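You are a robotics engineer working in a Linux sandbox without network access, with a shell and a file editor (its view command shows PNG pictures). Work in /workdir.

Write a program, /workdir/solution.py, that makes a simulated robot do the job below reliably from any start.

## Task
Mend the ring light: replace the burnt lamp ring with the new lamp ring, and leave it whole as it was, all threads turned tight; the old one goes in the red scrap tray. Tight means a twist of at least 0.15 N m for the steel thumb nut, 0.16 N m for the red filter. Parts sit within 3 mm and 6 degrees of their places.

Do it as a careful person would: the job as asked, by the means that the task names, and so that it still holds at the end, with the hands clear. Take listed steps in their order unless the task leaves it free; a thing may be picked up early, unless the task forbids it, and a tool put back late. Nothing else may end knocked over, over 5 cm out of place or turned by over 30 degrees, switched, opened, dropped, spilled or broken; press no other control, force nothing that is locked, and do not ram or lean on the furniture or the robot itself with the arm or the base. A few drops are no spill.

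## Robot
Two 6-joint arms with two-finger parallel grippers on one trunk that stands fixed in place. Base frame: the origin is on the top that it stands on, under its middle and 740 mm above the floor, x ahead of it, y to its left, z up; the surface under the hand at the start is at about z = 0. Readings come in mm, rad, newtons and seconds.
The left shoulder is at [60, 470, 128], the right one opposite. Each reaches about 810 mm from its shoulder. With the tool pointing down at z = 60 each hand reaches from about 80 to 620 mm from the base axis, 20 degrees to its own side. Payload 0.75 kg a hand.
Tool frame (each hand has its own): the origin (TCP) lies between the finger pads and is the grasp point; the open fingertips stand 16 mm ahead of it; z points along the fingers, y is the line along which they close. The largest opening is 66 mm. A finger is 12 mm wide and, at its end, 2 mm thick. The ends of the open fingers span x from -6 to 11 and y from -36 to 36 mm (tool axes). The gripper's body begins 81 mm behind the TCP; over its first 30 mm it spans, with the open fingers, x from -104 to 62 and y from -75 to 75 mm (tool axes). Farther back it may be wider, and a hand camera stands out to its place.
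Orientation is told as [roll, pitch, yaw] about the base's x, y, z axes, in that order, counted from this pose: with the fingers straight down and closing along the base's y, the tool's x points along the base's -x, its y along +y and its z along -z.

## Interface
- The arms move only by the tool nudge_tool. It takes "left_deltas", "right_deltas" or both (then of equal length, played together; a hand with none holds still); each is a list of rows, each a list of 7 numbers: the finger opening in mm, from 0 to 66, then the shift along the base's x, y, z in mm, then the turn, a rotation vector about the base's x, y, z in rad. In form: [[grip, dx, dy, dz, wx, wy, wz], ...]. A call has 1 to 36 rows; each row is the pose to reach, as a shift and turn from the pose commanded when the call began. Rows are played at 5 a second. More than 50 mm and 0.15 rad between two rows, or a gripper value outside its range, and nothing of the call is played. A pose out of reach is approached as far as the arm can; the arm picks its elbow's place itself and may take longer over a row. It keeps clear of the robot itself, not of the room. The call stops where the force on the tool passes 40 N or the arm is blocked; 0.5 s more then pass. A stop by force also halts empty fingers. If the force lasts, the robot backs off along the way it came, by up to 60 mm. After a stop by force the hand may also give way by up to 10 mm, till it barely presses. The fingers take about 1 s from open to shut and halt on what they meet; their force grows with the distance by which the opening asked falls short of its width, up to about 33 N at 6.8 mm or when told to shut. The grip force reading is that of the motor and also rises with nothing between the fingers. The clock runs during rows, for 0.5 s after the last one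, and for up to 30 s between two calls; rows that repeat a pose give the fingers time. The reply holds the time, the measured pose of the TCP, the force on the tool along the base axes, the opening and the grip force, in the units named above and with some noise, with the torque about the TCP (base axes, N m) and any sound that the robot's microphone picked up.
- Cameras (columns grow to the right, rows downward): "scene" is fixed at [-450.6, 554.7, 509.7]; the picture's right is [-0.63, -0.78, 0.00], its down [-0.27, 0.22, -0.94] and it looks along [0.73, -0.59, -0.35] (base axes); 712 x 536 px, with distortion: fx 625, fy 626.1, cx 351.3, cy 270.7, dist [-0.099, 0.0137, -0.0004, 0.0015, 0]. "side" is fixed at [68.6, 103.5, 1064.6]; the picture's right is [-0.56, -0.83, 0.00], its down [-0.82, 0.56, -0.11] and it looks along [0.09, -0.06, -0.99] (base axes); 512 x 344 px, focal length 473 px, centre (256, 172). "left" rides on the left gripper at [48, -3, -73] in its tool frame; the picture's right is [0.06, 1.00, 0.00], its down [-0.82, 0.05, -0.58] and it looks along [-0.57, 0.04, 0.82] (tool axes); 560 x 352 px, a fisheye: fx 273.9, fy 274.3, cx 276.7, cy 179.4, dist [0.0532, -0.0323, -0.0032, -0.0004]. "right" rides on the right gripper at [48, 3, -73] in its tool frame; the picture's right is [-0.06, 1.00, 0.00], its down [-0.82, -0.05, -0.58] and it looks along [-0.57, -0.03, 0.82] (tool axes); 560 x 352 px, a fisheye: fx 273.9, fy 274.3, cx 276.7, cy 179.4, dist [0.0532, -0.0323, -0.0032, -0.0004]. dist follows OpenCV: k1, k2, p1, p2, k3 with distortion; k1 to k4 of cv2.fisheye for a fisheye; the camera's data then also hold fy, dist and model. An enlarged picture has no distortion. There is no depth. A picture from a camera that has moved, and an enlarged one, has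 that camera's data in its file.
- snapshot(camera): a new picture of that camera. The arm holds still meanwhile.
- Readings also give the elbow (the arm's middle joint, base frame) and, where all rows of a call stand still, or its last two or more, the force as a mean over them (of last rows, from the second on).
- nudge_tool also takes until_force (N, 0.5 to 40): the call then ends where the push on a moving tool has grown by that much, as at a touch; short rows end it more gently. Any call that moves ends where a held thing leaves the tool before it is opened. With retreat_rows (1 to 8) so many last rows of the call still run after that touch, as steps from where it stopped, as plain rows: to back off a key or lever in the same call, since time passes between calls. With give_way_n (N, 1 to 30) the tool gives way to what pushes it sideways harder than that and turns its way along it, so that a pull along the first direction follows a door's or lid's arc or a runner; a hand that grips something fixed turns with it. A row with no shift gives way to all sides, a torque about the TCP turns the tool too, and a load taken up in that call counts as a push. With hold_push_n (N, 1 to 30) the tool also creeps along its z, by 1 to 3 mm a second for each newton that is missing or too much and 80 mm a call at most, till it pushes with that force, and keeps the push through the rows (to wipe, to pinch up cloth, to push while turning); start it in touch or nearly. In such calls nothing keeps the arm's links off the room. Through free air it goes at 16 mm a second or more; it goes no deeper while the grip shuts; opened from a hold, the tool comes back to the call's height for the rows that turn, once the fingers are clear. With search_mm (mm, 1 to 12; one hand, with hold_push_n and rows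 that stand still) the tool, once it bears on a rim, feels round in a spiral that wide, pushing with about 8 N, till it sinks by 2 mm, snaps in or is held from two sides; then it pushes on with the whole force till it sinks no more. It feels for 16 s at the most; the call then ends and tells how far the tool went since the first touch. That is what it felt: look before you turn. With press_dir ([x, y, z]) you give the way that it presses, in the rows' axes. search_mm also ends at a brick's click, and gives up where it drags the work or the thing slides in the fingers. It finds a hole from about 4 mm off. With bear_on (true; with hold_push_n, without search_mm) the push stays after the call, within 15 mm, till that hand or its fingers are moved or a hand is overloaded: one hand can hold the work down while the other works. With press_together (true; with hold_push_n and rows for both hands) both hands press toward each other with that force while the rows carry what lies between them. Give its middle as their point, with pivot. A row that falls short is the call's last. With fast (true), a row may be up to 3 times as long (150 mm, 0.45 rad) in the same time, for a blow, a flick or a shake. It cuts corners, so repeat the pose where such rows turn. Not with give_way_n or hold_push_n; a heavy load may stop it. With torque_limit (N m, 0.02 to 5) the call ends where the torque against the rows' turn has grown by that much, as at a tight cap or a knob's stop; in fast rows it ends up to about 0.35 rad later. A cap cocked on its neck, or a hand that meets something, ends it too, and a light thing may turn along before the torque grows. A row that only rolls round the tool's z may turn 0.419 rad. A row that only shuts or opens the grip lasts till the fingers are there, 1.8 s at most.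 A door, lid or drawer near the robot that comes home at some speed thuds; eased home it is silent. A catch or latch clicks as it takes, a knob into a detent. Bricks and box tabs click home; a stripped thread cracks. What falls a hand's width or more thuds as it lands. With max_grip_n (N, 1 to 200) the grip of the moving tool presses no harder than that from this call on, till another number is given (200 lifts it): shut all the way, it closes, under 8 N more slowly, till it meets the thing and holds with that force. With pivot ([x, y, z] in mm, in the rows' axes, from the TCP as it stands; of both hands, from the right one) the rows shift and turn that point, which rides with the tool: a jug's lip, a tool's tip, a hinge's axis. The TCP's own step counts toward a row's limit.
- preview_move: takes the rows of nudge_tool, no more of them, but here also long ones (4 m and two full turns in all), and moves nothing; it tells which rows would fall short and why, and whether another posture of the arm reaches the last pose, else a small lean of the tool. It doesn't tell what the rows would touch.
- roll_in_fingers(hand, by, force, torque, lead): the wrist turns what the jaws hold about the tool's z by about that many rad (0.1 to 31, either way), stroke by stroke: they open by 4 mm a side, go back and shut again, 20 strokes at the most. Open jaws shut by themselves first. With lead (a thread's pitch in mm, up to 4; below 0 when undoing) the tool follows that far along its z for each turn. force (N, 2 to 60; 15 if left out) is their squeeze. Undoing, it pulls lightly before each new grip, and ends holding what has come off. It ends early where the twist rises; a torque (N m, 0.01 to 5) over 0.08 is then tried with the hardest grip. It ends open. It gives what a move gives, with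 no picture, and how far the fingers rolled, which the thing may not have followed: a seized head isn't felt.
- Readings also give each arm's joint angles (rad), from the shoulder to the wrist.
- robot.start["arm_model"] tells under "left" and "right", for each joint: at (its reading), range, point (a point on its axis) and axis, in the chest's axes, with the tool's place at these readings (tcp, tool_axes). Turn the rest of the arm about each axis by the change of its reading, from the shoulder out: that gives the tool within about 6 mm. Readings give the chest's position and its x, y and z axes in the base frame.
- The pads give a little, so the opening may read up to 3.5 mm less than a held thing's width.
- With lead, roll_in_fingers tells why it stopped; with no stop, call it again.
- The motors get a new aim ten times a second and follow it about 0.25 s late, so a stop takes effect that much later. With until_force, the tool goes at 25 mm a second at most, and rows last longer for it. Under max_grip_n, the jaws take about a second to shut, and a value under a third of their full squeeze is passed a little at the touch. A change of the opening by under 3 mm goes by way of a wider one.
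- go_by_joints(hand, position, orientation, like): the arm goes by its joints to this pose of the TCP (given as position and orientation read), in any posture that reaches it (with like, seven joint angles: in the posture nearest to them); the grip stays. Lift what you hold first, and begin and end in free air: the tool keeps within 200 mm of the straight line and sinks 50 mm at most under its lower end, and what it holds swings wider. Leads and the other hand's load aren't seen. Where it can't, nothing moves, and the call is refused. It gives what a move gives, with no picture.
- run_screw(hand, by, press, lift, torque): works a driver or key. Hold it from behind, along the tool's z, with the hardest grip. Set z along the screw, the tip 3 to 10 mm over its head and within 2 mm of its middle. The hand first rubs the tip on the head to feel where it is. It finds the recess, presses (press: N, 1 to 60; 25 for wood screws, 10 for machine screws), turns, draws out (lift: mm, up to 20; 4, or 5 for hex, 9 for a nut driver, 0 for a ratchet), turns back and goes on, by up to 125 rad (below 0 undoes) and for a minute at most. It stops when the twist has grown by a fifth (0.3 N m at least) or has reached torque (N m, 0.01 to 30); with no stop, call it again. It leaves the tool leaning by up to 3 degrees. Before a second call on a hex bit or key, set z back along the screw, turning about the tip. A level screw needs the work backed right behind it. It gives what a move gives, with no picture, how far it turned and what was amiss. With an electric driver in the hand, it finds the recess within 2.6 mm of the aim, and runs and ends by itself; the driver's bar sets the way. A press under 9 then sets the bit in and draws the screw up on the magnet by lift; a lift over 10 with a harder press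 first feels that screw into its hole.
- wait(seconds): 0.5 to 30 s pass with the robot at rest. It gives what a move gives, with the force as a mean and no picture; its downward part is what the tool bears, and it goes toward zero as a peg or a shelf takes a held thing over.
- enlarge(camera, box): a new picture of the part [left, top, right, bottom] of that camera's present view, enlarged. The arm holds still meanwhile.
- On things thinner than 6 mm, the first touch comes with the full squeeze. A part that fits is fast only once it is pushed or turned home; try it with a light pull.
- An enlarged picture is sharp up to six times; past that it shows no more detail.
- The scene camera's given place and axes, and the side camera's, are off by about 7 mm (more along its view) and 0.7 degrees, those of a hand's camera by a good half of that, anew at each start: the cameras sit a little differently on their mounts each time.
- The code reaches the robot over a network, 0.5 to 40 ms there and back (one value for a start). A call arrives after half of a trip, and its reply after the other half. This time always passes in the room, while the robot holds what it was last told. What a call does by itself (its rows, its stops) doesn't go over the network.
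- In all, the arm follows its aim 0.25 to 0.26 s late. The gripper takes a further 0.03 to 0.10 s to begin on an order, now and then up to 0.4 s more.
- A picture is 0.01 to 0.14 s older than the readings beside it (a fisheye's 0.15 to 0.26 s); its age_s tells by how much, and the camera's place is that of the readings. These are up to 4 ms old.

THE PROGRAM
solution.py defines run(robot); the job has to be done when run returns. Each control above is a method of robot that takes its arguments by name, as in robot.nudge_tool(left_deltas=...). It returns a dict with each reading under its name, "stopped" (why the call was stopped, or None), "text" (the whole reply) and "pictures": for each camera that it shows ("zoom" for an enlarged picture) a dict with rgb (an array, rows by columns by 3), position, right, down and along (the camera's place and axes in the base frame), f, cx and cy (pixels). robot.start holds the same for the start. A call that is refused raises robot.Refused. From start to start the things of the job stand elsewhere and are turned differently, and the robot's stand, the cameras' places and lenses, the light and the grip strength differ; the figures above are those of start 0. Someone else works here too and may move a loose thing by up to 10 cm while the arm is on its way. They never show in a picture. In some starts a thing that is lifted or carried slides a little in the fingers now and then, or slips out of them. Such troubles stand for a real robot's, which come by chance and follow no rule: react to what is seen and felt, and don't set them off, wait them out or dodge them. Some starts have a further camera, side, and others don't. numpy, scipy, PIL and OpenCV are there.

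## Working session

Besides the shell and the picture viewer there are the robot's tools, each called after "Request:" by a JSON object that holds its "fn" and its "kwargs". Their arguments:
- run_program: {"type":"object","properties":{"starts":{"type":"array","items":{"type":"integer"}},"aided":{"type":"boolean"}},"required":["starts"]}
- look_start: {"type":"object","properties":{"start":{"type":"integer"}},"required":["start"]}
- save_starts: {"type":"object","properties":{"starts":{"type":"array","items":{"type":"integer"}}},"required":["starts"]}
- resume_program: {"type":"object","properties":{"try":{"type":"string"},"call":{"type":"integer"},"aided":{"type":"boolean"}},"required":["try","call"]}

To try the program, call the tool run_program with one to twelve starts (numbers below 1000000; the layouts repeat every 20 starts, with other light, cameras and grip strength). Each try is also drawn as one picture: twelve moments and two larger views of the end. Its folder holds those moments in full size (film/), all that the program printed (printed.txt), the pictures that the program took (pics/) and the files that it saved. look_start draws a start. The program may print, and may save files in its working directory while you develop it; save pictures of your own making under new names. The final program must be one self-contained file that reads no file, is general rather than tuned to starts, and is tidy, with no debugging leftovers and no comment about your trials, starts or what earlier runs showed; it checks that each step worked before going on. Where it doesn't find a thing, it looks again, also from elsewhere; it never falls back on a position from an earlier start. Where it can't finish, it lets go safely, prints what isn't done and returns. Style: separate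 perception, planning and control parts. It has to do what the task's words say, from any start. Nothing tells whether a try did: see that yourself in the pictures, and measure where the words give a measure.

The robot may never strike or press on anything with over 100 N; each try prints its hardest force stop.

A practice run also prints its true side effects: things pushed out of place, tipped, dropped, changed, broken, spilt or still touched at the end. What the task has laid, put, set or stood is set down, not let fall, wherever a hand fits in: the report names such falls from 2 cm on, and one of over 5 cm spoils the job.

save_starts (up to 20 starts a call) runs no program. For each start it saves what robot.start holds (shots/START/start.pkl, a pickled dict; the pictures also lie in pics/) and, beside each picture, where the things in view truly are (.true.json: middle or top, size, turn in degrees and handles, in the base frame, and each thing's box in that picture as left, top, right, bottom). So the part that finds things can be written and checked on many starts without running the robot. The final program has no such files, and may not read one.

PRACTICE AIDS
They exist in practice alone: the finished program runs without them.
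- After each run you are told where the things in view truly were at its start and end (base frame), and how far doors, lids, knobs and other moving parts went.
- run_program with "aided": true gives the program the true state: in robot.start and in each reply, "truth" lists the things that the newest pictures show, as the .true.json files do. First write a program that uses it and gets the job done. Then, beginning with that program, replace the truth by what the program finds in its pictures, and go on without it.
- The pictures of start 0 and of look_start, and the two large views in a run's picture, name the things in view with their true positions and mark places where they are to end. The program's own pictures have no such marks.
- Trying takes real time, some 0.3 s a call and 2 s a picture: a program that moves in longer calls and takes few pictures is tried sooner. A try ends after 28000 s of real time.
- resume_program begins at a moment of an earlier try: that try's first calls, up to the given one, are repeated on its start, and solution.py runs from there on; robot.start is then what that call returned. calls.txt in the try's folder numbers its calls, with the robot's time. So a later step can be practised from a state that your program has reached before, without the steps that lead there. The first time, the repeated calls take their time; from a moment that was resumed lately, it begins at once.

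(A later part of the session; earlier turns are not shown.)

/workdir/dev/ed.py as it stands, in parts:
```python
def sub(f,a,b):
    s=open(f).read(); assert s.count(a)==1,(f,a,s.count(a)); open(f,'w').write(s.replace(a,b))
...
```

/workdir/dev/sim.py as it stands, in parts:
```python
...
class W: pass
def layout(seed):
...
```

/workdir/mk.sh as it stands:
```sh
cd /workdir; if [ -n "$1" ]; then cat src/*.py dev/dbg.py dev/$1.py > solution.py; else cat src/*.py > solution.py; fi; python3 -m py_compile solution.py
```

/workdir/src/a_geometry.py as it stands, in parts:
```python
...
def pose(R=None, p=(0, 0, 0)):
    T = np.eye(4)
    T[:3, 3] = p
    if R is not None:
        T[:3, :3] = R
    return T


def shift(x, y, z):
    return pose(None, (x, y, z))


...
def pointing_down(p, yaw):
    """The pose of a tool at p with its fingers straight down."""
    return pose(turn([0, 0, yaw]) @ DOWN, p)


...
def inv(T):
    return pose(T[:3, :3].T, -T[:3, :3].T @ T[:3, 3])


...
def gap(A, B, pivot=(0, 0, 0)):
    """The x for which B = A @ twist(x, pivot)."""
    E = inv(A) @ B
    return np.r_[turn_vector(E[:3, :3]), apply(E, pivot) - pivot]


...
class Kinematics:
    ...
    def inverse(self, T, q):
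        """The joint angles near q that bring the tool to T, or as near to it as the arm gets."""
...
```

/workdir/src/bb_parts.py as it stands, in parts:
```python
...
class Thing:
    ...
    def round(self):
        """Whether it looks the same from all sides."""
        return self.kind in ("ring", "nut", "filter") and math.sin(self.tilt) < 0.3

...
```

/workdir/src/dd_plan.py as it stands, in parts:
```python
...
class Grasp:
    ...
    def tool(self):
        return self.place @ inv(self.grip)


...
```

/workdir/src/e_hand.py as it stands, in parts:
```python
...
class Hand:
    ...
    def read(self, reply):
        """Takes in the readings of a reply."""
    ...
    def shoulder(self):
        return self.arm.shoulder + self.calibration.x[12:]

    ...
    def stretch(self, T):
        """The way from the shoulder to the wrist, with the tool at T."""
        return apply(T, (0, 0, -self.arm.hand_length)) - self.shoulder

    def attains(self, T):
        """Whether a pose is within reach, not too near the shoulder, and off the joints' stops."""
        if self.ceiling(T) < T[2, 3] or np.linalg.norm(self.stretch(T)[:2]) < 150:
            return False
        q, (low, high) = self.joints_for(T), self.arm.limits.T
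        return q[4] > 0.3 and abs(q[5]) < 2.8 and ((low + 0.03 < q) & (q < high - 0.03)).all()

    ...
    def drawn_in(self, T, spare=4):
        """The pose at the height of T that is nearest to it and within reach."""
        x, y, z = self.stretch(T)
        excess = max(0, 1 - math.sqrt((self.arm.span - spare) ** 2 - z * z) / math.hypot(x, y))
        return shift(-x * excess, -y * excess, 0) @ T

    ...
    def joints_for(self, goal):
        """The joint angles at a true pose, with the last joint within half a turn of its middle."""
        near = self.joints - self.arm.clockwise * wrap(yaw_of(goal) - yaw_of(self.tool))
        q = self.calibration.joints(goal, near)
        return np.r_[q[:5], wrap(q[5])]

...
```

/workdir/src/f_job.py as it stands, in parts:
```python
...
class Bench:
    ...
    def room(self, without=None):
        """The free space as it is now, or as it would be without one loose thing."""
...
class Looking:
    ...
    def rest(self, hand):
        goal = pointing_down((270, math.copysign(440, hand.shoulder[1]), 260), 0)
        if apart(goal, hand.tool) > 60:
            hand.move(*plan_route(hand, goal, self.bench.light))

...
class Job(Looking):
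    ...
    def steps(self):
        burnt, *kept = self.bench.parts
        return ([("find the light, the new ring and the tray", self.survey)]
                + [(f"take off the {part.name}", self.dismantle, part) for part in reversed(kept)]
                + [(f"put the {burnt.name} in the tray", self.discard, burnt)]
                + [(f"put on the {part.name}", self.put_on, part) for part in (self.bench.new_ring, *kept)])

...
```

```bash
cd /workdir; cat src/dd_plan.py; cat dev/sim.py; cat dev/t69.py
```

```text
# ======================================================================================
# Planning
# ======================================================================================

TRAVEL = 170.0      # at this height of the TCP, a held part clears the light
HOVER = 62.0        # from this height of the TCP, a thing on the table is looked at
GAP = 14.0          # the open fingers are this much wider than a part
BEHIND = 90.0       # from this far behind the light on, tall things may stand in the way


class Table:
    """What is known of the table top: where it is bare, and how high things stand on it."""

    CELL = 3.0
    CORNER = np.array([-180.0, -630.0])
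    SHAPE = (300, 420)
    # What is not known is taken to rise from where the bare table ends, like a card that leans back.
    SLOPES = np.array([1.5, 6.0])

    def __init__(self):
        self.bare = np.zeros(self.SHAPE, bool)
        self.points = lifted(self.CORNER + np.indices(self.SHAPE).reshape(2, -1).T * self.CELL, 0)

    def update(self, view, light):
        """Takes in a view. Only a steep look, past the light, can show that a place is taken."""
        eye, bare = view.camera[:3, 3], self.bare.reshape(-1)
        slant = np.linalg.norm(self.points - eye * [1, 1, 0], axis=1) / eye[2]
        cells = np.flatnonzero(slant < 1.4)
        Q = apply(inv(view.camera), self.points[cells])
        seen = view.sees(Q)
        cells, Q = cells[seen], Q[seen]
        free = looks_bare(view, Q)
        steep = unhidden(Q, slant[cells] < 0.6, screens([block(35, 65, 0, 140)], inv(view.camera) @ light))
        bare[cells[free | steep]] = free[free | steep]

    def open_ground(self):
        """The bare cells, without specks, and without small patches such as those on a print."""
        bare = ~ndimage.binary_opening(~self.bare, np.ones((3, 3)), border_value=1)
        patches = ndimage.label(ndimage.binary_opening(bare, np.ones((6, 6))))[0]
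        return (patches > 0) & (np.bincount(patches.ravel())[patches] >= 600)

    def lies_open(self, p, width):
        """Whether bare table has been seen round a place, as it is not round a printed picture."""
        cells = np.round((circle(p[:2], 0.7 * width + 22, 40)[0] - self.CORNER) / self.CELL).astype(int)
        inside = ((cells >= 0) & (cells < self.SHAPE)).all(1)
        return self.open_ground()[tuple(cells[inside].T)].sum() >= 12

    def covered(self, solid, T, margin):
        """The cells under a solid that stands at T."""
        near = np.flatnonzero(abs(self.points - T[:3, 3]).max(1) < 110)
        walls = solid.planes[:-2]
        inside = (apply(inv(T), self.points[near])[:, :2] @ walls[:, :2].T + walls[:, 3] < margin).all(1)
        return np.unravel_index(near[inside], self.SHAPE)

    def heights(self, standing_solids, hollows, absent):
        """The height of each cell. The arguments list (solid, pose); a hollow cuts out what is no higher."""
        known = np.zeros(self.SHAPE)
        for solid, T in absent:
            self.bare[self.covered(solid, T, 14)] = True
        for solid, T in standing_solids:
            self.bare[self.covered(solid, T, 14)] = True
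            cells = self.covered(solid, T, 1)
            known[cells] = np.maximum(known[cells], T[2, 3] + solid.z1)
        for solid, T in hollows:
            cells = self.covered(solid, T, -1)
            known[cells] *= known[cells] > T[2, 3] + solid.z1 + 1
        ground = self.open_ground()
        unknown = ndimage.distance_transform_edt(~ground, self.CELL * self.SLOPES)
        unknown[np.flatnonzero(ground.any(1))[-1] - 5:] = 1000      # a wall may stand behind the table
        return np.maximum(known, unknown)


class Room:
    """The free space above the table at one moment."""

    LAYER = 4.0

    def __init__(self, heights):
        self.heights = heights
        self.distances = np.array([cv2.distanceTransform(np.uint8(heights <= z), cv2.DIST_L2, 5)
                                   for z in np.arange(0, 220, self.LAYER)])

    def distance(self, points):
        """How far each point is, sideways, from anything that stands nearly as high or higher."""
        cells = np.round((points[..., :2] - Table.CORNER) / Table.CELL).astype(int)
        cells = np.clip(cells, 0, np.array(Table.SHAPE) - 1)
        layers = np.clip((points[..., 2] - 2) // self.LAYER, 0, len(self.distances) - 1).astype(int)
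        return (self.distances[layers, cells[..., 0], cells[..., 1]] - 0.5) * Table.CELL

    def clearance(self, T, opening):
        """The free space round a gripper at T, and so on its way straight up from there."""
        return self.distance(apply(T, gripper_points(opening))).min()


@dataclass
class Grasp:
    """A thing's pose on the table, and its pose in the frame of the tool that holds it there."""

    place: np.ndarray
    grip: np.ndarray

    @property
    def tool(self):
        return self.place @ inv(self.grip)


def plan_grasp(hand, room, thing, place, liked_yaw, grips=None, margin=2):
    """How to hold a thing at a place: with room round the tool, and upright.

    A round thing is held near a liked yaw, another one the same way round as before.
    """
    if hand.spare_reach(place[:3, 3] + UP * HOVER) < 8:
        return None
    if thing.round:
        yaws = liked_yaw + np.radians(np.arange(-90, 270, 10))
    else:
        yaws = yaw_of(place) + np.array([0] if thing.tilt else [0, math.pi])
    options = []
    for rank, grip in enumerate(grips or thing.grasps()):
        for yaw in yaws:
            grasp = Grasp(standing(place[:3, 3], yaw), grip)
            clearance = room.clearance(grasp.tool, min(WIDEST, thing.width + GAP))
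            merit = min(clearance, 25) + 1.5 * min(clearance, 10)
            merit -= 2 * abs(wrap(yaw_of(grasp.tool) - liked_yaw)) if thing.round else 6 * (yaw - yaws[0])
            if clearance > margin:
                options.append((merit - 17 * (rank > 0) - rank, grasp))
    for _, grasp in sorted(options, key=lambda option: -option[0]):
        height = TRAVEL if tilt_of(grasp.grip) > 0.15 else HOVER
        if hand.attains(grasp.tool) and hand.attains(at_height(grasp.tool, height)):
            return grasp
    return None


def plan_parking(hands, others, room, part, light, liked_yaw, avoid=()):
    """A free place near the light at which all these hands can hold a part.

    Places that the other hands reach too are kept for passing things on.
    """
    points = lifted(np.mgrid[60:480:10, -420:421:10].reshape(2, -1).T, 0)
    free = room.distance(points) - (55 if part.kind == "clamp" else part.width / 2 + 15)
    spare = np.min([hand.spare_reach(points + UP * HOVER) for hand in hands], axis=0)
    inward = np.min([np.linalg.norm((points - hand.shoulder)[:, :2], axis=1) for hand in hands], axis=0)
    away = np.linalg.norm(points - light[:3, 3], axis=1)
    allowed = (free > 6) & (spare > 12) & (inward > 210) & (away > 115)
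    for p in avoid:
        allowed &= np.linalg.norm(points - p, axis=1) > 60
    cost = abs(away - 160) + 6 * np.maximum(0, 25 - free) + 3 * np.maximum(0, 70 - spare)
    cost += np.maximum(0, 300 - inward) + 3 * np.maximum(0, points[:, 0] - light[0, 3] - BEHIND)
    for hand in others:
        cost += 10 * np.clip(hand.spare_reach(points + UP * HOVER) + 50, 0, 50)
    holds = [(hand, hand.grip) for hand in hands if hand.load] + [(hand, part.grasps()[0]) for hand in hands]
    turns = np.arange(8) * math.pi / 4 if part.tilt and not part.round else [0]
    for margin in (16, 9, 5):
        for i in [i for i in np.argsort(cost) if allowed[i]][:300:2]:
            for place in [standing(points[i], liked_yaw + math.pi / 2 + angle) for angle in turns]:
                if all(plan_grasp(h, room, part, place, liked_yaw, [grip], margin) for h, grip in holds):
                    return place
    raise Trouble(f"there is no free place for the {part.name}")


def in_front(T, light):
    """A pose drawn back, as far as is needed, from what stands behind the light."""
    return T if light is None else shift(min(0, light[0, 3] + BEHIND - T[0, 3]), 0, 0) @ T


def plan_route(hand, goal, light):
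    """Poses that lead up to the travel height, across, and down to a goal, all within reach.

    A leaning tool travels upright, and leans and straightens well away from the mast.
    Behind the light the tool goes only straight in and out, so that it cuts no corner.
    """
    def rise(T):
        high = at_height(T, max(T[2, 3], TRAVEL))
        if tilt_of(T) > 0.15:
            outward = max(1, 170 / np.linalg.norm(T[:2, 3]))
            high = pointing_down(high[:3, 3] * [outward, outward, 1], yaw_of(T))
        high = hand.drawn_in(high)
        return [at_height(T, max(T[2, 3], min(TRAVEL, hand.ceiling(T)))), high, in_front(high, light)]

    if apart(goal, hand.tool) < 12 and np.linalg.norm(hand.miss(goal)[1]) < 0.2:
        return [goal]
    return rise(hand.tool) + rise(goal)[::-1] + [goal]


def plan_looks(hand, room, light, target, height):
    """Up to three poses, with room round the hand, from which its camera sees a target."""
    poses = [in_front(T, light) for T in sighting_poses(hand, target, [height] * 5)]
    return [T for T in poses if hand.attains(T) and room.clearance(T, WIDEST) > 12][:3]


def survey_poses(hand):
    """Poses from which a hand's camera overlooks its side of the table."""
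    side = np.sign(hand.shoulder[1])
    views = ((200, 110, 290, -35), (290, 210, 320, 0), (100, 220, 320, 0), (270, 20, 290, 0),
             (190, 60, 290, -150), (20, 200, 300, -120), (330, 420, 300, 0))
    return [pointing_down((x, side * y, z), side * math.radians(yaw)) for x, y, z, yaw in views]


def sighting_poses(hand, target, heights):
    """Poses from which a hand's camera sees a target from several sides, one for each height."""
    towards = target - hand.shoulder
    yaws = math.atan2(towards[1], towards[0]) + np.array([0, -0.8, 0.8, -1.6, 1.6])
    return [hand.drawn_in(at_height(pointing_down(target - 45 * heading(yaw), yaw), z), 25)
            for yaw, z in zip(yaws, heights)]


# planning-only simulation on random layouts: python3 dev/sim.py first last
exec(open('/workdir/dev/lib.py').read())
import glob,copy,io,contextlib
RUNS=sorted(glob.glob('runs/033_*'))
class W: pass
def layout(seed):
    d=np.random.default_rng(seed); run=RUNS[seed%len(RUNS)]
    j=restore(min(glob.glob(run+'/ck_*.pkl'),key=lambda f:int(f.split('_')[-1][:-4]))); b=j.bench; off=b.mast[:3,3]
    L=np.array([d.choice([210,260,310,360]),d.choice([-20,30,80]),0.]); b.light=standing(L+off,0.)
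    a=np.radians(d.uniform(-13,13)); dist=d.uniform(80,200); W.leaf=standing(L+off+heading(a)*dist+heading(a+math.pi/2)*d.uniform(-100,110),a)
    def infront(p,r):
        q=apply(inv(W.leaf),p+off); return q[0]<-r-8 or abs(q[1])>218+r
    while True:
        T=standing(L+[-30,-300,0],0.) if d.random()<.4 else standing((d.uniform(170,420),d.uniform(-240,120),0),d.uniform(0,3.14))
        c=apply(T,[(x,y,0) for x in np.linspace(-50,50,7) for y in np.linspace(-60,60,7)])
        if all(infront(p,0) for p in c) and (abs(c-L)[:,:2]>[49,64]).any(1).all() and np.linalg.norm(c,axis=1).min()>75 and max(h.spare_reach(T[:3,3]+off+UP*90) for h in j.hands)>15: break
    b.tray.place=shift(*off)@T
    while True:
        p=np.array([d.uniform(60,380),d.uniform(-230,230),0])
        if infront(p,36) and (abs(p-L)[:2]>[76,92]).any() and (abs(apply(inv(T),p))[:2]>[85,95]).any() and np.linalg.norm(p)>110 and max(h.spare_reach(p+off+UP*62) for h in j.hands)>15: break
    b.new_ring.place=standing(p+off,0.)
    P=b.table.points; Q=apply(inv(W.leaf),P); A=P-off
    bare=(A[:,0]>-70)&(A[:,0]<L[0]+400)&(abs(A[:,1])<590)&~((Q[:,0]>0)&(abs(Q[:,1])<215))&(np.linalg.norm(A,axis=1)>58)
    for s in(1,-1): bare&=np.linalg.norm(A-[40,s*470,0],axis=1)>150
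    b.table.bare=bare.reshape(Table.SHAPE); W.j=j; W.hits={}; W.where={t:t.place for t in b.loose()}; W.dice=d
    return j,'L %s leaf %.0f/%.0f tray %s/%.0f new %s'%(L[:2],dist,np.degrees(a),T[:2,3].round(),np.degrees(yaw_of(T)),p[:2].round())
def play(h,steps):
    for q,o in steps[::2]+steps[-1:]:
        T=h.calibration.tool(q); Pw=apply(T,gripper_points(66. if o>60 else 52.)); Q=apply(inv(W.leaf),Pw)
        depth=np.minimum(np.minimum((Q[:,0]*265-Q[:,2]*193)/328,210-abs(Q[:,1])),np.minimum(265-Q[:,2],193-Q[:,0])).max()
        if depth>-8: W.hits['leaf']=max(W.hits.get('leaf',(-99,)),(round(depth),*T[:3,3].round()))
        if h.ceiling(T)<T[2,3]-12: W.hits['reach']=T[:3,3].round()
    h.motors=steps[-1][0].copy(); h.slack=np.zeros(6); h.opening=steps[-1][1]; h.force=np.zeros(3)
Hand.play=play; Hand.picture=lambda *a,**k:None; Hand.holds=lambda h,p:True; Hand.stiction=lambda h,q:np.zeros(6); Hand.PLAY=np.zeros(6)
Hand.touch_down=lambda h,g:(h.move(g),True)[1]; Hand.fix_aim=lambda h:None
Job.sight_light=Job.check_grip=Job.overlook=lambda *a,**k:None
Job.find=lambda j,h,v,t:W.where.setdefault(t,t.place) if t.place is None else t.place
_lt=Job.lower_to
def lt(j,h,p):
    part=h.load; r=_lt(j,h,p); W.where[part]=part.place; W.parks+=1; return r
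Job.lower_to=lt
Job.sight_part=lambda *a:0.
def unscrew(j,h,p):
    f,s=j.stroke(h,p); j.approach(h,p,f-s); h.roll(s,0); h.load,h.grip=p,p.grasp(spinning=True)
Job.unscrew=unscrew; Job.screw_down=lambda *a:True
for seed in range(int(sys.argv[1]),int(sys.argv[2])):
    j,text=layout(seed); j.survey=lambda:None; W.parks=0; out=io.StringIO()
    with contextlib.redirect_stdout(out): left=j.mend()
    msgs=sorted(set(out.getvalue().split('\n'))-{''})
    print(seed,'FAIL' if left else 'ok',W.parks,*((text,W.hits,msgs,left[:1]) if left or msgs or W.hits else ()),flush=True)
src=open('/workdir/dev/sim.py').read(); exec(src[:src.index('for seed in range')])
ims=[]
for seed in (132,18):
    j,text=layout(seed); W.parks=0; b=j.bench; print(text)
    try:
        for s in j.steps()[1:]: s[1](*s[2:])
    except Trouble as e:
        h=[h for h in j.hands if h.load][0]; part=h.load; room=b.room(); print(e,h.side,h.position,gap(part.grasp(),h.grip),h.motors)
        im=mapim(room)
        for x in range(60,480,20):
            for y in range(-420,421,20):
                p=np.array([x,y,0.])
                if room.distance(p)>part.width/2+21 and h.spare_reach(p+UP*62)>12 and np.linalg.norm((p-h.shoulder)[:2])>210:
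                    ok=plan_grasp(h,room,part,standing(p),j.cross_yaw(h),[h.grip],9) is not None
                    c=((p[:2]-Table.CORNER)/3); cv2.circle(im,(int(2*(419-c[1])),int(2*(299-c[0]))),3,(0,255,0) if ok else (0,0,255),-1)
        ims.append(im)
grid(ims,2,k=.8)
```

```bash
cd /workdir; cat > dev/t70.py <<'EOF'
src=open('/workdir/dev/sim.py').read(); exec(src[:src.index('for seed in range')])
for seed in (132,18):
    j,text=layout(seed); W.parks=0; b=j.bench; print(text)
    try:
        for s in j.steps()[1:]: s[1](*s[2:])
    except Trouble as e:
        h=[h for h in j.hands if h.load][0]; part=h.load; room=b.room(); print(e,h.side,h.position,h.motors, h.calibration.x[:6])
        print(h.arm.limits.T, h.arm.rest)
        for p in ((250,-200,20),(200,-150,20),(250,200,20),(200,150,20)):
            for yaw in (0,1.5,-1.5):
                T=pointing_down(p,yaw); print(p,yaw,h.joints_for(T),h.attains(T))
EOF
OMP_NUM_THREADS=1 python3 dev/t70.py; grep -n "class Calibration" -A75 src/d_find.py
```

```text
L [360. -20.] leaf 169/8 tray [243. 115.]/174 new [126. 224.]
there is no free place for the red filter right [374.53 -26.06 157.  ] [ 1.03  1.04  0.08 -0.03  1.98  1.78] [-0.07  0.01 -0.01  0.03  0.04 -0.  ]
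[[-3.05 -1.82  0.03 -3.05 -1.83 -3.05]
 [ 3.05  1.22  3.11  3.05  2.2   3.05]] [ 0.89  0.19  1.14 -0.    1.82  0.88]
(250, -200, 20) 0 [ 1.03  2.03 -1.67 -0.03  2.74  0.95] False
(250, -200, 20) 1.5 [ 1.03  2.03 -1.67 -0.03  2.74 -0.55] False
(250, -200, 20) -1.5 [ 1.03  2.03 -1.67 -0.03  2.74  2.45] False
(200, -150, 20) 0 [ 1.22  2.01 -1.6  -0.03  2.69  1.14] False
(200, -150, 20) 1.5 [ 1.22  2.01 -1.6  -0.03  2.69 -0.36] False
(200, -150, 20) -1.5 [ 1.22  2.01 -1.6  -0.03  2.69  2.64] False
(250, 200, 20) 0 [ 1.32  1.12  0.38 -0.03  1.6   1.25] False
(250, 200, 20) 1.5 [ 1.32  1.12  0.38 -0.03  1.6  -0.25] False
(250, 200, 20) -1.5 [ 1.32  1.12  0.38 -0.03  1.6   2.75] False
(200, 150, 20) 0 [ 1.41  1.14  0.38 -0.03  1.58  1.33] False
(200, 150, 20) 1.5 [ 1.41  1.14  0.38 -0.03  1.58 -0.17] False
(200, 150, 20) -1.5 [ 1.41  1.14  0.38 -0.03  1.58  2.83] False
L [360.  30.] leaf 114/6 tray [ 201. -127.]/132 new [350. 179.]
there is no free place for the reflector ring left [377.15  19.09 157.5 ] [ 0.99  1.03  0.11 -0.    2.01 -0.58] [-0.08  0.02 -0.01  0.01 -0.01 -0.08]
[[-3.05 -1.82  0.03 -3.05 -1.83 -3.05]
 [ 3.05  1.22  3.11  3.05  2.2   3.05]] [ 0.89  0.24  1.07 -0.    1.85  0.89]
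(250, -200, 20) 0 [ 1.31  1.11  0.41 -0.    1.62  1.3 ] False
(250, -200, 20) 1.5 [ 1.31  1.11  0.41 -0.    1.62  2.8 ] False
(250, -200, 20) -1.5 [ 1.31  1.11  0.41 -0.    1.62 -0.2 ] False
(200, -150, 20) 0 [ 1.38  1.24  0.17 -0.    1.73  1.38] False
(200, -150, 20) 1.5 [ 1.38  1.24  0.17 -0.    1.73  2.88] False
(200, -150, 20) -1.5 [ 1.38  1.24  0.17 -0.    1.73 -0.12] False
(250, 200, 20) 0 [ 0.96  2.05 -1.69  0.01  2.8   0.97] False
(250, 200, 20) 1.5 [ 0.96  2.05 -1.69  0.01  2.8   2.47] False
(250, 200, 20) -1.5 [ 0.96  2.05 -1.69  0.    2.8  -0.53] False
(200, 150, 20) 0 [ 1.16  2.03 -1.64  0.01  2.76  1.17] False
(200, 150, 20) 1.5 [ 1.16  2.03 -1.64  0.01  2.76  2.67] False
(200, 150, 20) -1.5 [ 1.16  2.03 -1.64  0.01  2.76 -0.33] False
```

```bash
cd /workdir; grep -n "class Calibration" -A72 src/c_vision.py; cat src/bb_parts.py
```

```text
163:class Calibration:
164-    """Learns from pictures where a hand truly is for given joint readings.
165-
166-    Its unknowns are the joints' zero errors, the camera's seat on the hand and a shift of the
167-    whole arm. What they leave unexplained in the last picture is kept as a local correction.
168-    """
169-
170-    PRIOR = np.r_[np.full(6, 0.04), spread(0.4, 4), 20, 20, 5]
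171-    PIVOT = np.array([0.0, 0.0, 100.0])
172-
173-    def __init__(self, arm, mount):
174-        self.arm, self.nominal_mount = arm, mount
175-        self.x = np.zeros(15)
176-        self.fingers, self.sightings, self.local = None, [], np.eye(4)
177-
178-    @property
179-    def mount(self):
180-        return self.nominal_mount @ twist(self.x[6:12])
181-
182-    def modelled(self, q, x=None):
183-        x = self.x if x is None else x
184-        return shift(*x[12:]) @ self.arm.forward(q + x[:6])
185-
186-    def tool(self, q):
187-        return self.local @ self.modelled(q)
188-
189-    def joints(self, T, near):
190-        goal = shift(*-self.x[12:]) @ inv(self.local) @ T
191-        return self.arm.inverse(goal, near + self.x[:6]) - self.x[:6]
192-
193-    def add_fingers(self, fit):
194-        self.fingers = fit.T, fit.whitener(spread(0.6, 0.1))
195-        self.solve()
196-
197-    def add_sighting(self, q, fit, place):
198-        """Takes in that a thing whose place is known was seen at joint angles q."""
199-        if len(self.sightings) < 14 and all(abs(q - old[0]).max() > 0.1 for old in self.sightings):
200-            self.sightings.append((q, fit.T, fit.whitener(spread(0.2, 0.8)), place))
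201-            self.solve()
202-        self.local = place @ inv(fit.T) @ inv(self.modelled(q) @ self.mount)
203-
204-    def solve(self):
205-        """Fits the unknowns to all that has been seen."""
206-        def residuals(x):
207-            mount = self.nominal_mount @ twist(x[6:12])
208-            rows = [x / self.PRIOR]
209-            if self.fingers:
210-                rows.append(self.fingers[1] @ gap(self.fingers[0], inv(mount)))
211-            for q, seen, whitener, place in self.sightings:
212-                rows.append(whitener @ gap(seen, inv(self.modelled(q, x) @ mount) @ place, self.PIVOT))
213-            return np.concatenate(rows)
214-
215-        self.x = least_squares(residuals, self.x, x_scale=self.PRIOR, loss="soft_l1", f_scale=2.5,
216-                               max_nfev=12).x
217-
218-
@lru_cache(maxsize=None)
def gripper_points(opening):
    """Points that fill the gripper, in sheets at rising heights above the fingertips."""
    inner = opening / 2
    sheets = [(h - 8, -2.5 - 0.36 * h, 9 + 0.27 * h, inner, inner + min(2 + 0.43 * h, 30))
              for h in range(8, 100, 8)]
    sheets += [(h, 30, 64, 0, 30) for h in (84, 98, 112)]
    sheets += [(h, *box) for h in (95, 111) for box in ((-37, 37, 0, 77), (-104, -30, 0, 50))]
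    sheets += [(h, -104, 80, 0, 77) for h in (128, 150)] + [(h, -50, 50, 0, 50) for h in (185, 220, 255)]
    return np.array([(x, side * y, TIP - h) for h, x0, x1, y0, y1 in sheets for side in (1, -1)
                     for x in np.linspace(x0, x1, 2 + int((x1 - x0) / 8))
                     for y in np.linspace(y0, y1, 2 + int((y1 - y0) / 8))])


# The robot's own mast, in the base frame.
MAST = [Round(56, 0, 62), Round(37, 0, 104), Round(26, 0, 150, (-7, 0)), Round(30, 0, 500, (-28, 0))]

# The ring light, with its origin on the table under the barrel and its posts along y.
POST_Y = 43.0
BARREL_TOP = 126.0
STUD_TOP = 130.0
LEAD = 1.0 / (2 * math.pi)      # the threads' advance for each radian
PLATE = (44.3, 59.4, 8.0)       # the base plate's half widths and its height
FRAME = [block(*PLATE[:2], 0, PLATE[2]), block(22.1, 22.1, 7, 57, weight=0.5, foot=False),
         block(19.7, 35.6, 7, 34.6, weight=0.5, foot=False), lozenge(57, 62),
         Round(12.3, 62, 123.7, weight=0.7, foot=False), Round(10.7, 123.7, 125.8, bore=8.8, foot=False)]
FRAME += [Round(5.9, 62, 109, (0, y), foot=False) for y in (-POST_Y, POST_Y)]
FRAME += [Round(2.9, 109, 128, (0, y), foot=False) for y in (-POST_Y, POST_Y)]
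FRAME += [Round(4.15, 7, 8.5, (x, y), foot=False) for x in (-33.1, 33.1) for y in (-48.1, 48.1)]

# The scrap tray, with its long sides along y.
TRAY_INSIDE = (45.0, 55.0)
TRAY_FLOOR = 4.0

# A thumb nut: the height of its head's middle, and the ways (tilt, yaw) in which it can lie still.
NUT_MIDDLE = 10.3
NUT_WAYS = [(0.0, 0.0), (math.pi, 0.0)]
NUT_WAYS += [(tilt, k * math.pi / 12) for tilt in (math.pi / 4, math.pi / 2) for k in range(24)]


def tipped(tilt):
    """The pose of a nut that is tipped about x and touches the table, with its head over the origin."""
    height = max(radius * math.sin(tilt) + (NUT_MIDDLE - z) * math.cos(tilt)
                 for radius, z in ((7.3, 0), (11.5, 4.6), (11.5, 15), (10.9, 15.8)))
    return pose(turn([tilt, 0, 0]), UP * height) @ shift(0, 0, -NUT_MIDDLE)


def tipped_solids(tilt):
    """A nut as it looks from close by, with its hub and its ridges."""
    return [Moved(solid, tipped(tilt)) for solid in
            (Knurled(11.3, 4.6, 15.6, bore=4, weight=0.7), Round(7.3, 0, 4.6, bore=4))]


@dataclass(eq=False)
class Thing:
    """A part of the light, or the tray. Its origin is the middle of its underside."""

    name: str
    kind: str               # "ring", "clamp", "nut", "filter" or "tray"
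    colour: str
    width: float            # along its x, between the faces that the fingers hold
    height: float
    hold: float = 0.0       # the height of the fingertips above its underside when it is held
    seat: tuple = None      # its place in the light's frame
    bore: float = 0.0       # the radius of the hole in its top
    thread: float = 0.0     # the lift at which its thread begins
    lift: float = 0.0       # how far above its seat it sits while it is on the light
    place: np.ndarray = None    # its pose while it lies loose
    lost_at: np.ndarray = None  # where it was last known to be, while its place is not known
    askew: bool = False         # whether it may lie, or sit in the fingers, any way up
    tilt: float = 0.0           # how far a nut lies tipped over; its place stays upright beneath it
    belief: np.ndarray = 0.0    # the evidence so far for each way that a nut can lie

    @property
    def threaded(self):
        return self.thread > 0

    @property
    def round(self):
        """Whether it looks the same from all sides."""
        return self.kind in ("ring", "nut", "filter") and math.sin(self.tilt) < 0.3

    @property
    def axis(self):
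        """The way that its top faces while it lies loose."""
        return (self.place @ tipped(self.tilt))[:3, 2]

    @property
    def entry(self):
        """The lift at which it comes free of the barrel or the studs."""
        return (STUD_TOP if self.kind in ("clamp", "nut") else BARREL_TOP) - self.seat[2]

    def solids(self, x=0.0, y=0.0, z=0.0, foot=True, clamp_weight=1.0):
        """Its shape, with its origin at x, y, z. The edge of its foot is hidden if it sits on a part."""
        top = z + self.height
        if self.kind == "clamp":
            bores = [(0, 0, self.bore), (0, POST_Y, 4.4), (0, -POST_Y, 4.4)]
            return [lozenge(z, top, bores=bores, weight=clamp_weight)]
        if self.kind == "tray":
            return [block(*np.add(TRAY_INSIDE, 4.5), z, top)]
        if self.kind == "nut":
            return [Round(11.5, z + 5.2, top - 0.8, (x, y), weight=0.5),
                    Round(10.9, top - 0.8, top, (x, y), self.bore, foot=False)]
        return [Round(self.width / 2, z, top, (x, y), self.bore, foot=foot)]

    def screens(self, T):
        """The convex pieces with which it hides things when it is at T. A wide bore hides nothing."""
        if self.bore < 10:
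            return screens(self.solids(), T)
        cuts = [(x, y, 0, 0.92 * self.bore - 1) for x, y in circle((0, 0), 1, 8)[0]]
        return [np.r_[self.solids()[0].planes, [cut]] @ inv(T) for cut in cuts]

    def grasp(self, spinning=False, lean=0.0):
        """Its pose in the frame of a tool that holds it mid-pad, or on its axis to spin it.

        A leaning tool has its camera's side raised, away from what stands close by.
        """
        fingertips = pose(turn([0, -lean, 0]), (0.7 if spinning or lean else 2.8, 0, TIP))
        return fingertips @ pose(DOWN @ turn(UP * math.pi / 2), (0, 0, self.hold))

    def grasps(self):
        """The ways to hold it as it lies, from the best one on."""
        if not self.tilt:
            return [self.grasp(lean=lean) for lean in (0.0, 0.26, 0.4, 0.52)]
        height = max(apply(tipped(self.tilt), UP * NUT_MIDDLE)[2], 9)
        return [pose(turn([0, -lean, 0]), (3, 0, TIP - 5))
                @ pose(DOWN @ turn(UP * side * math.pi / 2), (0, 0, height))
                for side in (1, -1) for lean in (0.6, 0.3, 0.0)[::side]]

    def tip_up(self, grip):
        """Turns a tipped nut toward upright, by leaning the tool that holds it over to its camera's side.

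        Returns the grip that sets it down so.
        """
        held = grip @ tipped(self.tilt)
        if grip[0, 1] > 0:
            self.tilt = max(self.tilt - tilt_of(grip) - 0.78, 0.05)
        return held @ inv(tipped(self.tilt))


def list_parts():
    """The light's parts from the bottom up."""
    return [Thing("burnt lamp ring", "ring", "brown", 51.4, 12, 4, (0, 0, 62), 13.4),
            Thing("reflector ring", "ring", "gold", 51.4, 12, 3.5, (0, 0, 76), 15.3),
            Thing("diffuser ring", "ring", "white", 51.4, 10, 3, (0, 0, 88), 13.4),
            Thing("polariser ring", "ring", "blue", 51.4, 10, 3, (0, 0, 98), 13.4),
            Thing("lamp clamp", "clamp", "black", 52, 8, 2.5, (0, 0, 109), 13.8),
            Thing("left thumb nut", "nut", "steel", 22.8, 15.8, 3, (0, POST_Y, 117), 4.0, 6.1),
            Thing("right thumb nut", "nut", "steel", 22.8, 15.8, 3, (0, -POST_Y, 117), 4.0, 6.1),
            Thing("red filter", "filter", "red", 34.7, 14.1, 3, (0, 0, 117), 0.0, 2.0)]


def light_solids(mounted):
    """The light with these parts on it. The clamp has play on the studs, so its edges tell little."""
    return FRAME + [solid for part in mounted for solid in
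                    part.solids(*(part.seat + UP * part.lift), foot=False, clamp_weight=0.15)]
```

```bash
cd /workdir; cp -r src /tmp/src_bak8; cat > /tmp/e.py <<'EOF'
exec(open('/workdir/dev/ed.py').read())
sub(V,'''        goal = shift(*-self.x[12:]) @ inv(self.local) @ T
        return self.arm.inverse(goal, near + self.x[:6]) - self.x[:6]
''','''        """The joint angles at a true pose. They are sought from a bent elbow, so that it keeps its side."""
        goal, first = shift(*-self.x[12:]) @ inv(self.local) @ T, near + self.x[:6]
        first[2] = max(first[2], 0.8)
        return self.arm.inverse(goal, first) - self.x[:6]
''')
sub(P,'SLOPES = np.array([1.5, 6.0])','SLOPES = np.array([1.5, 20.0])')
EOF
cat dev/ed.py; python3 /tmp/e.py; cat > dev/t71.py <<'EOF'
src=open('/workdir/dev/sim.py').read(); exec(src[:src.index('for seed in range')])
d=np.random.default_rng(0); bad=0; n=0; worst=0
for seed in (132,18,5):
    j,text=layout(seed)
    for h in j.hands:
        for k in range(300):
            def rnd():
                T=pointing_down((d.uniform(60,480),np.sign(h.shoulder[1])*d.uniform(-150,440),d.uniform(10,200)),d.uniform(-3,3))
                return h.drawn_in(T,d.choice([1,4,10]))
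            A,B=rnd(),rnd()
            if min(np.linalg.norm(h.stretch(T)[:2]) for T in (A,B))<150: continue
            h.motors=h.arm.rest.copy(); h.slack*=0; h.motors=h.joints_for(A); q=h.joints_for(B); n+=1
            e=np.abs(gap(h.calibration.tool(q),B)*[200,200,200,1,1,1]).max(); worst=max(worst,e)
            if q[2]+h.calibration.x[2]<0 or e>0.1: bad+=1; print(A[:3,3].round(),B[:3,3].round(),h.motors,q,e)
print(n,bad,worst)
EOF
OMP_NUM_THREADS=1 python3 dev/t71.py | tail -20
```

```text
def sub(f,a,b):
    s=open(f).read(); assert s.count(a)==1,(f,a,s.count(a)); open(f,'w').write(s.replace(a,b))
def between(f,a,b,new):
    s=open(f).read(); i=s.index(a); j=s.index(b,i) if b else len(s); open(f,'w').write(s[:i]+new+s[j:])
H='src/e_hand.py'; J='src/f_job.py'; P='src/dd_plan.py'; B='src/bb_parts.py'; F='src/d_find.py'; V='src/c_vision.py'; D='dev/dbg.py'; G='src/a_geometry.py'; S='src/b_shapes.py'
[453. 331.  11.] [354. -23. 174.] [ 0.35  0.29  1.97 -0.06  0.85  2.49] [ 1.07  0.95  0.2  -0.06  1.95  1.31] 0.2172996455748546
[210. 185. 106.] [361. -35. 139.] [ 1.17 -0.11  2.13 -0.06  1.08  1.92] [ 1.07  1.01  0.21 -0.06  1.88  0.48] 0.14823968073869764
[297. 426. 159.] [ 171. -103.  121.] [ 0.19 -0.5   2.3  -0.07  1.31  0.07] [ 1.43  1.02  0.26 -0.06  1.82  0.96] 0.28118749137189525
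[107.  98.  85.] [193. -88. 153.] [ 1.53  0.12  1.92 -0.06  1.06  1.52] [ 1.38  0.97  0.25 -0.06  1.89  0.05] 0.38607752632472625
[367.  67.  60.] [302. -82.  83.] [ 0.96  0.5   1.42 -0.06  1.18 -2.63] [ 1.2   1.11  0.22 -0.06  1.78  0.07] 0.1010151310078129
[ 84. 257. 193.] [282. -67. 146.] [ 1.61 -0.51  2.19 -0.06  1.42  2.55] [ 1.22  0.98  0.25 -0.06  1.87  2.25] 0.14612987013691736
[375. 412.  20.] [191. -70. 194.] [ 0.18  0.01  2.34 -0.07  0.76  1.87] [ 1.38  0.91  0.21 -0.06  1.98  1.75] 0.38438486047925835
[412.  -4.  14.] [126. -66. 189.] [0.92 1.18 0.29 0.04 1.68 2.17] [1.43 0.91 0.23 0.04 2.01 0.16] 0.15924728308254998
1599 8 0.38607752632472625
```

```bash
cd /workdir; sed -i 's/^for seed in range(int(sys.argv\[1\]),int(sys.argv\[2\])):/for seed in range(int(sys.argv[1]),int(sys.argv[2])) if sys.argv[1]!="s" else map(int,sys.argv[2:]):/' dev/sim.py; (OMP_NUM_THREADS=1 python3 dev/sim.py s 132 25 27 98 105 > /tmp/s1.txt 2>&1 & OMP_NUM_THREADS=1 python3 dev/sim.py s 18 111 118 136 141 > /tmp/s2.txt 2>&1; wait); cat /tmp/s1.txt /tmp/s2.txt
```

```text
132 ok 10
25 ok 9 L [310. -20.] leaf 106/-13 tray [ 280. -320.]/-0 new [122. 226.] {'leaf': (-7, np.float64(409.0), np.float64(-362.0), np.float64(19.0))} [] []
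27 ok 9
98 ok 10
105 ok 9 L [260.  30.] leaf 92/13 tray [ 230. -270.]/-0 new [126. 176.] {'leaf': (-2, np.float64(340.0), np.float64(383.0), np.float64(53.0))} [] []
18 ok 9
111 ok 8
118 ok 8
136 ok 8 L [360. -20.] leaf 94/-11 tray [ 330. -320.]/-0 new [ 109. -168.] {'leaf': (-8, np.float64(469.0), np.float64(-372.0), np.float64(19.0))} [] []
141 ok 10 L [260.  80.] leaf 80/13 tray [ 230. -220.]/-0 new [ 128. -114.] {'leaf': (-4, np.float64(330.0), np.float64(363.0), np.float64(39.0))} [] []
```

```bash
cd /workdir; sh mk.sh; wc solution.py; awk 'length>110' solution.py | head; grep -n -i "truth\|debug\|pickle\|open(\|start [0-9]\|trial" solution.py | head; cat dev/sum.py; cat dev/full.py; (OMP_NUM_THREADS=1 nohup python3 dev/sim.py 200 260 > /tmp/s3.txt 2>&1 &)
```

```text
 2080 11809 96653 solution.py
1003:    def lies_open(self, p, width):
1480:        return alone and apart(self.light, shift(*p)) < 430 and self.table.lies_open(p, thing.width)
import sys,re
for f in sys.argv[1:]:
    L=open(f+'/log.txt').read().split('\n')
    print(f,[l.split()[0]+':'+' '.join(l.split()[2:])[:70] for l in L if re.search(r' ! |STOPPED|TEXT|Traceback|Error',l) and 'commanded pose' not in l or 'STOPPED' in l][:14])
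def run(robot): debug(_run,robot)
```

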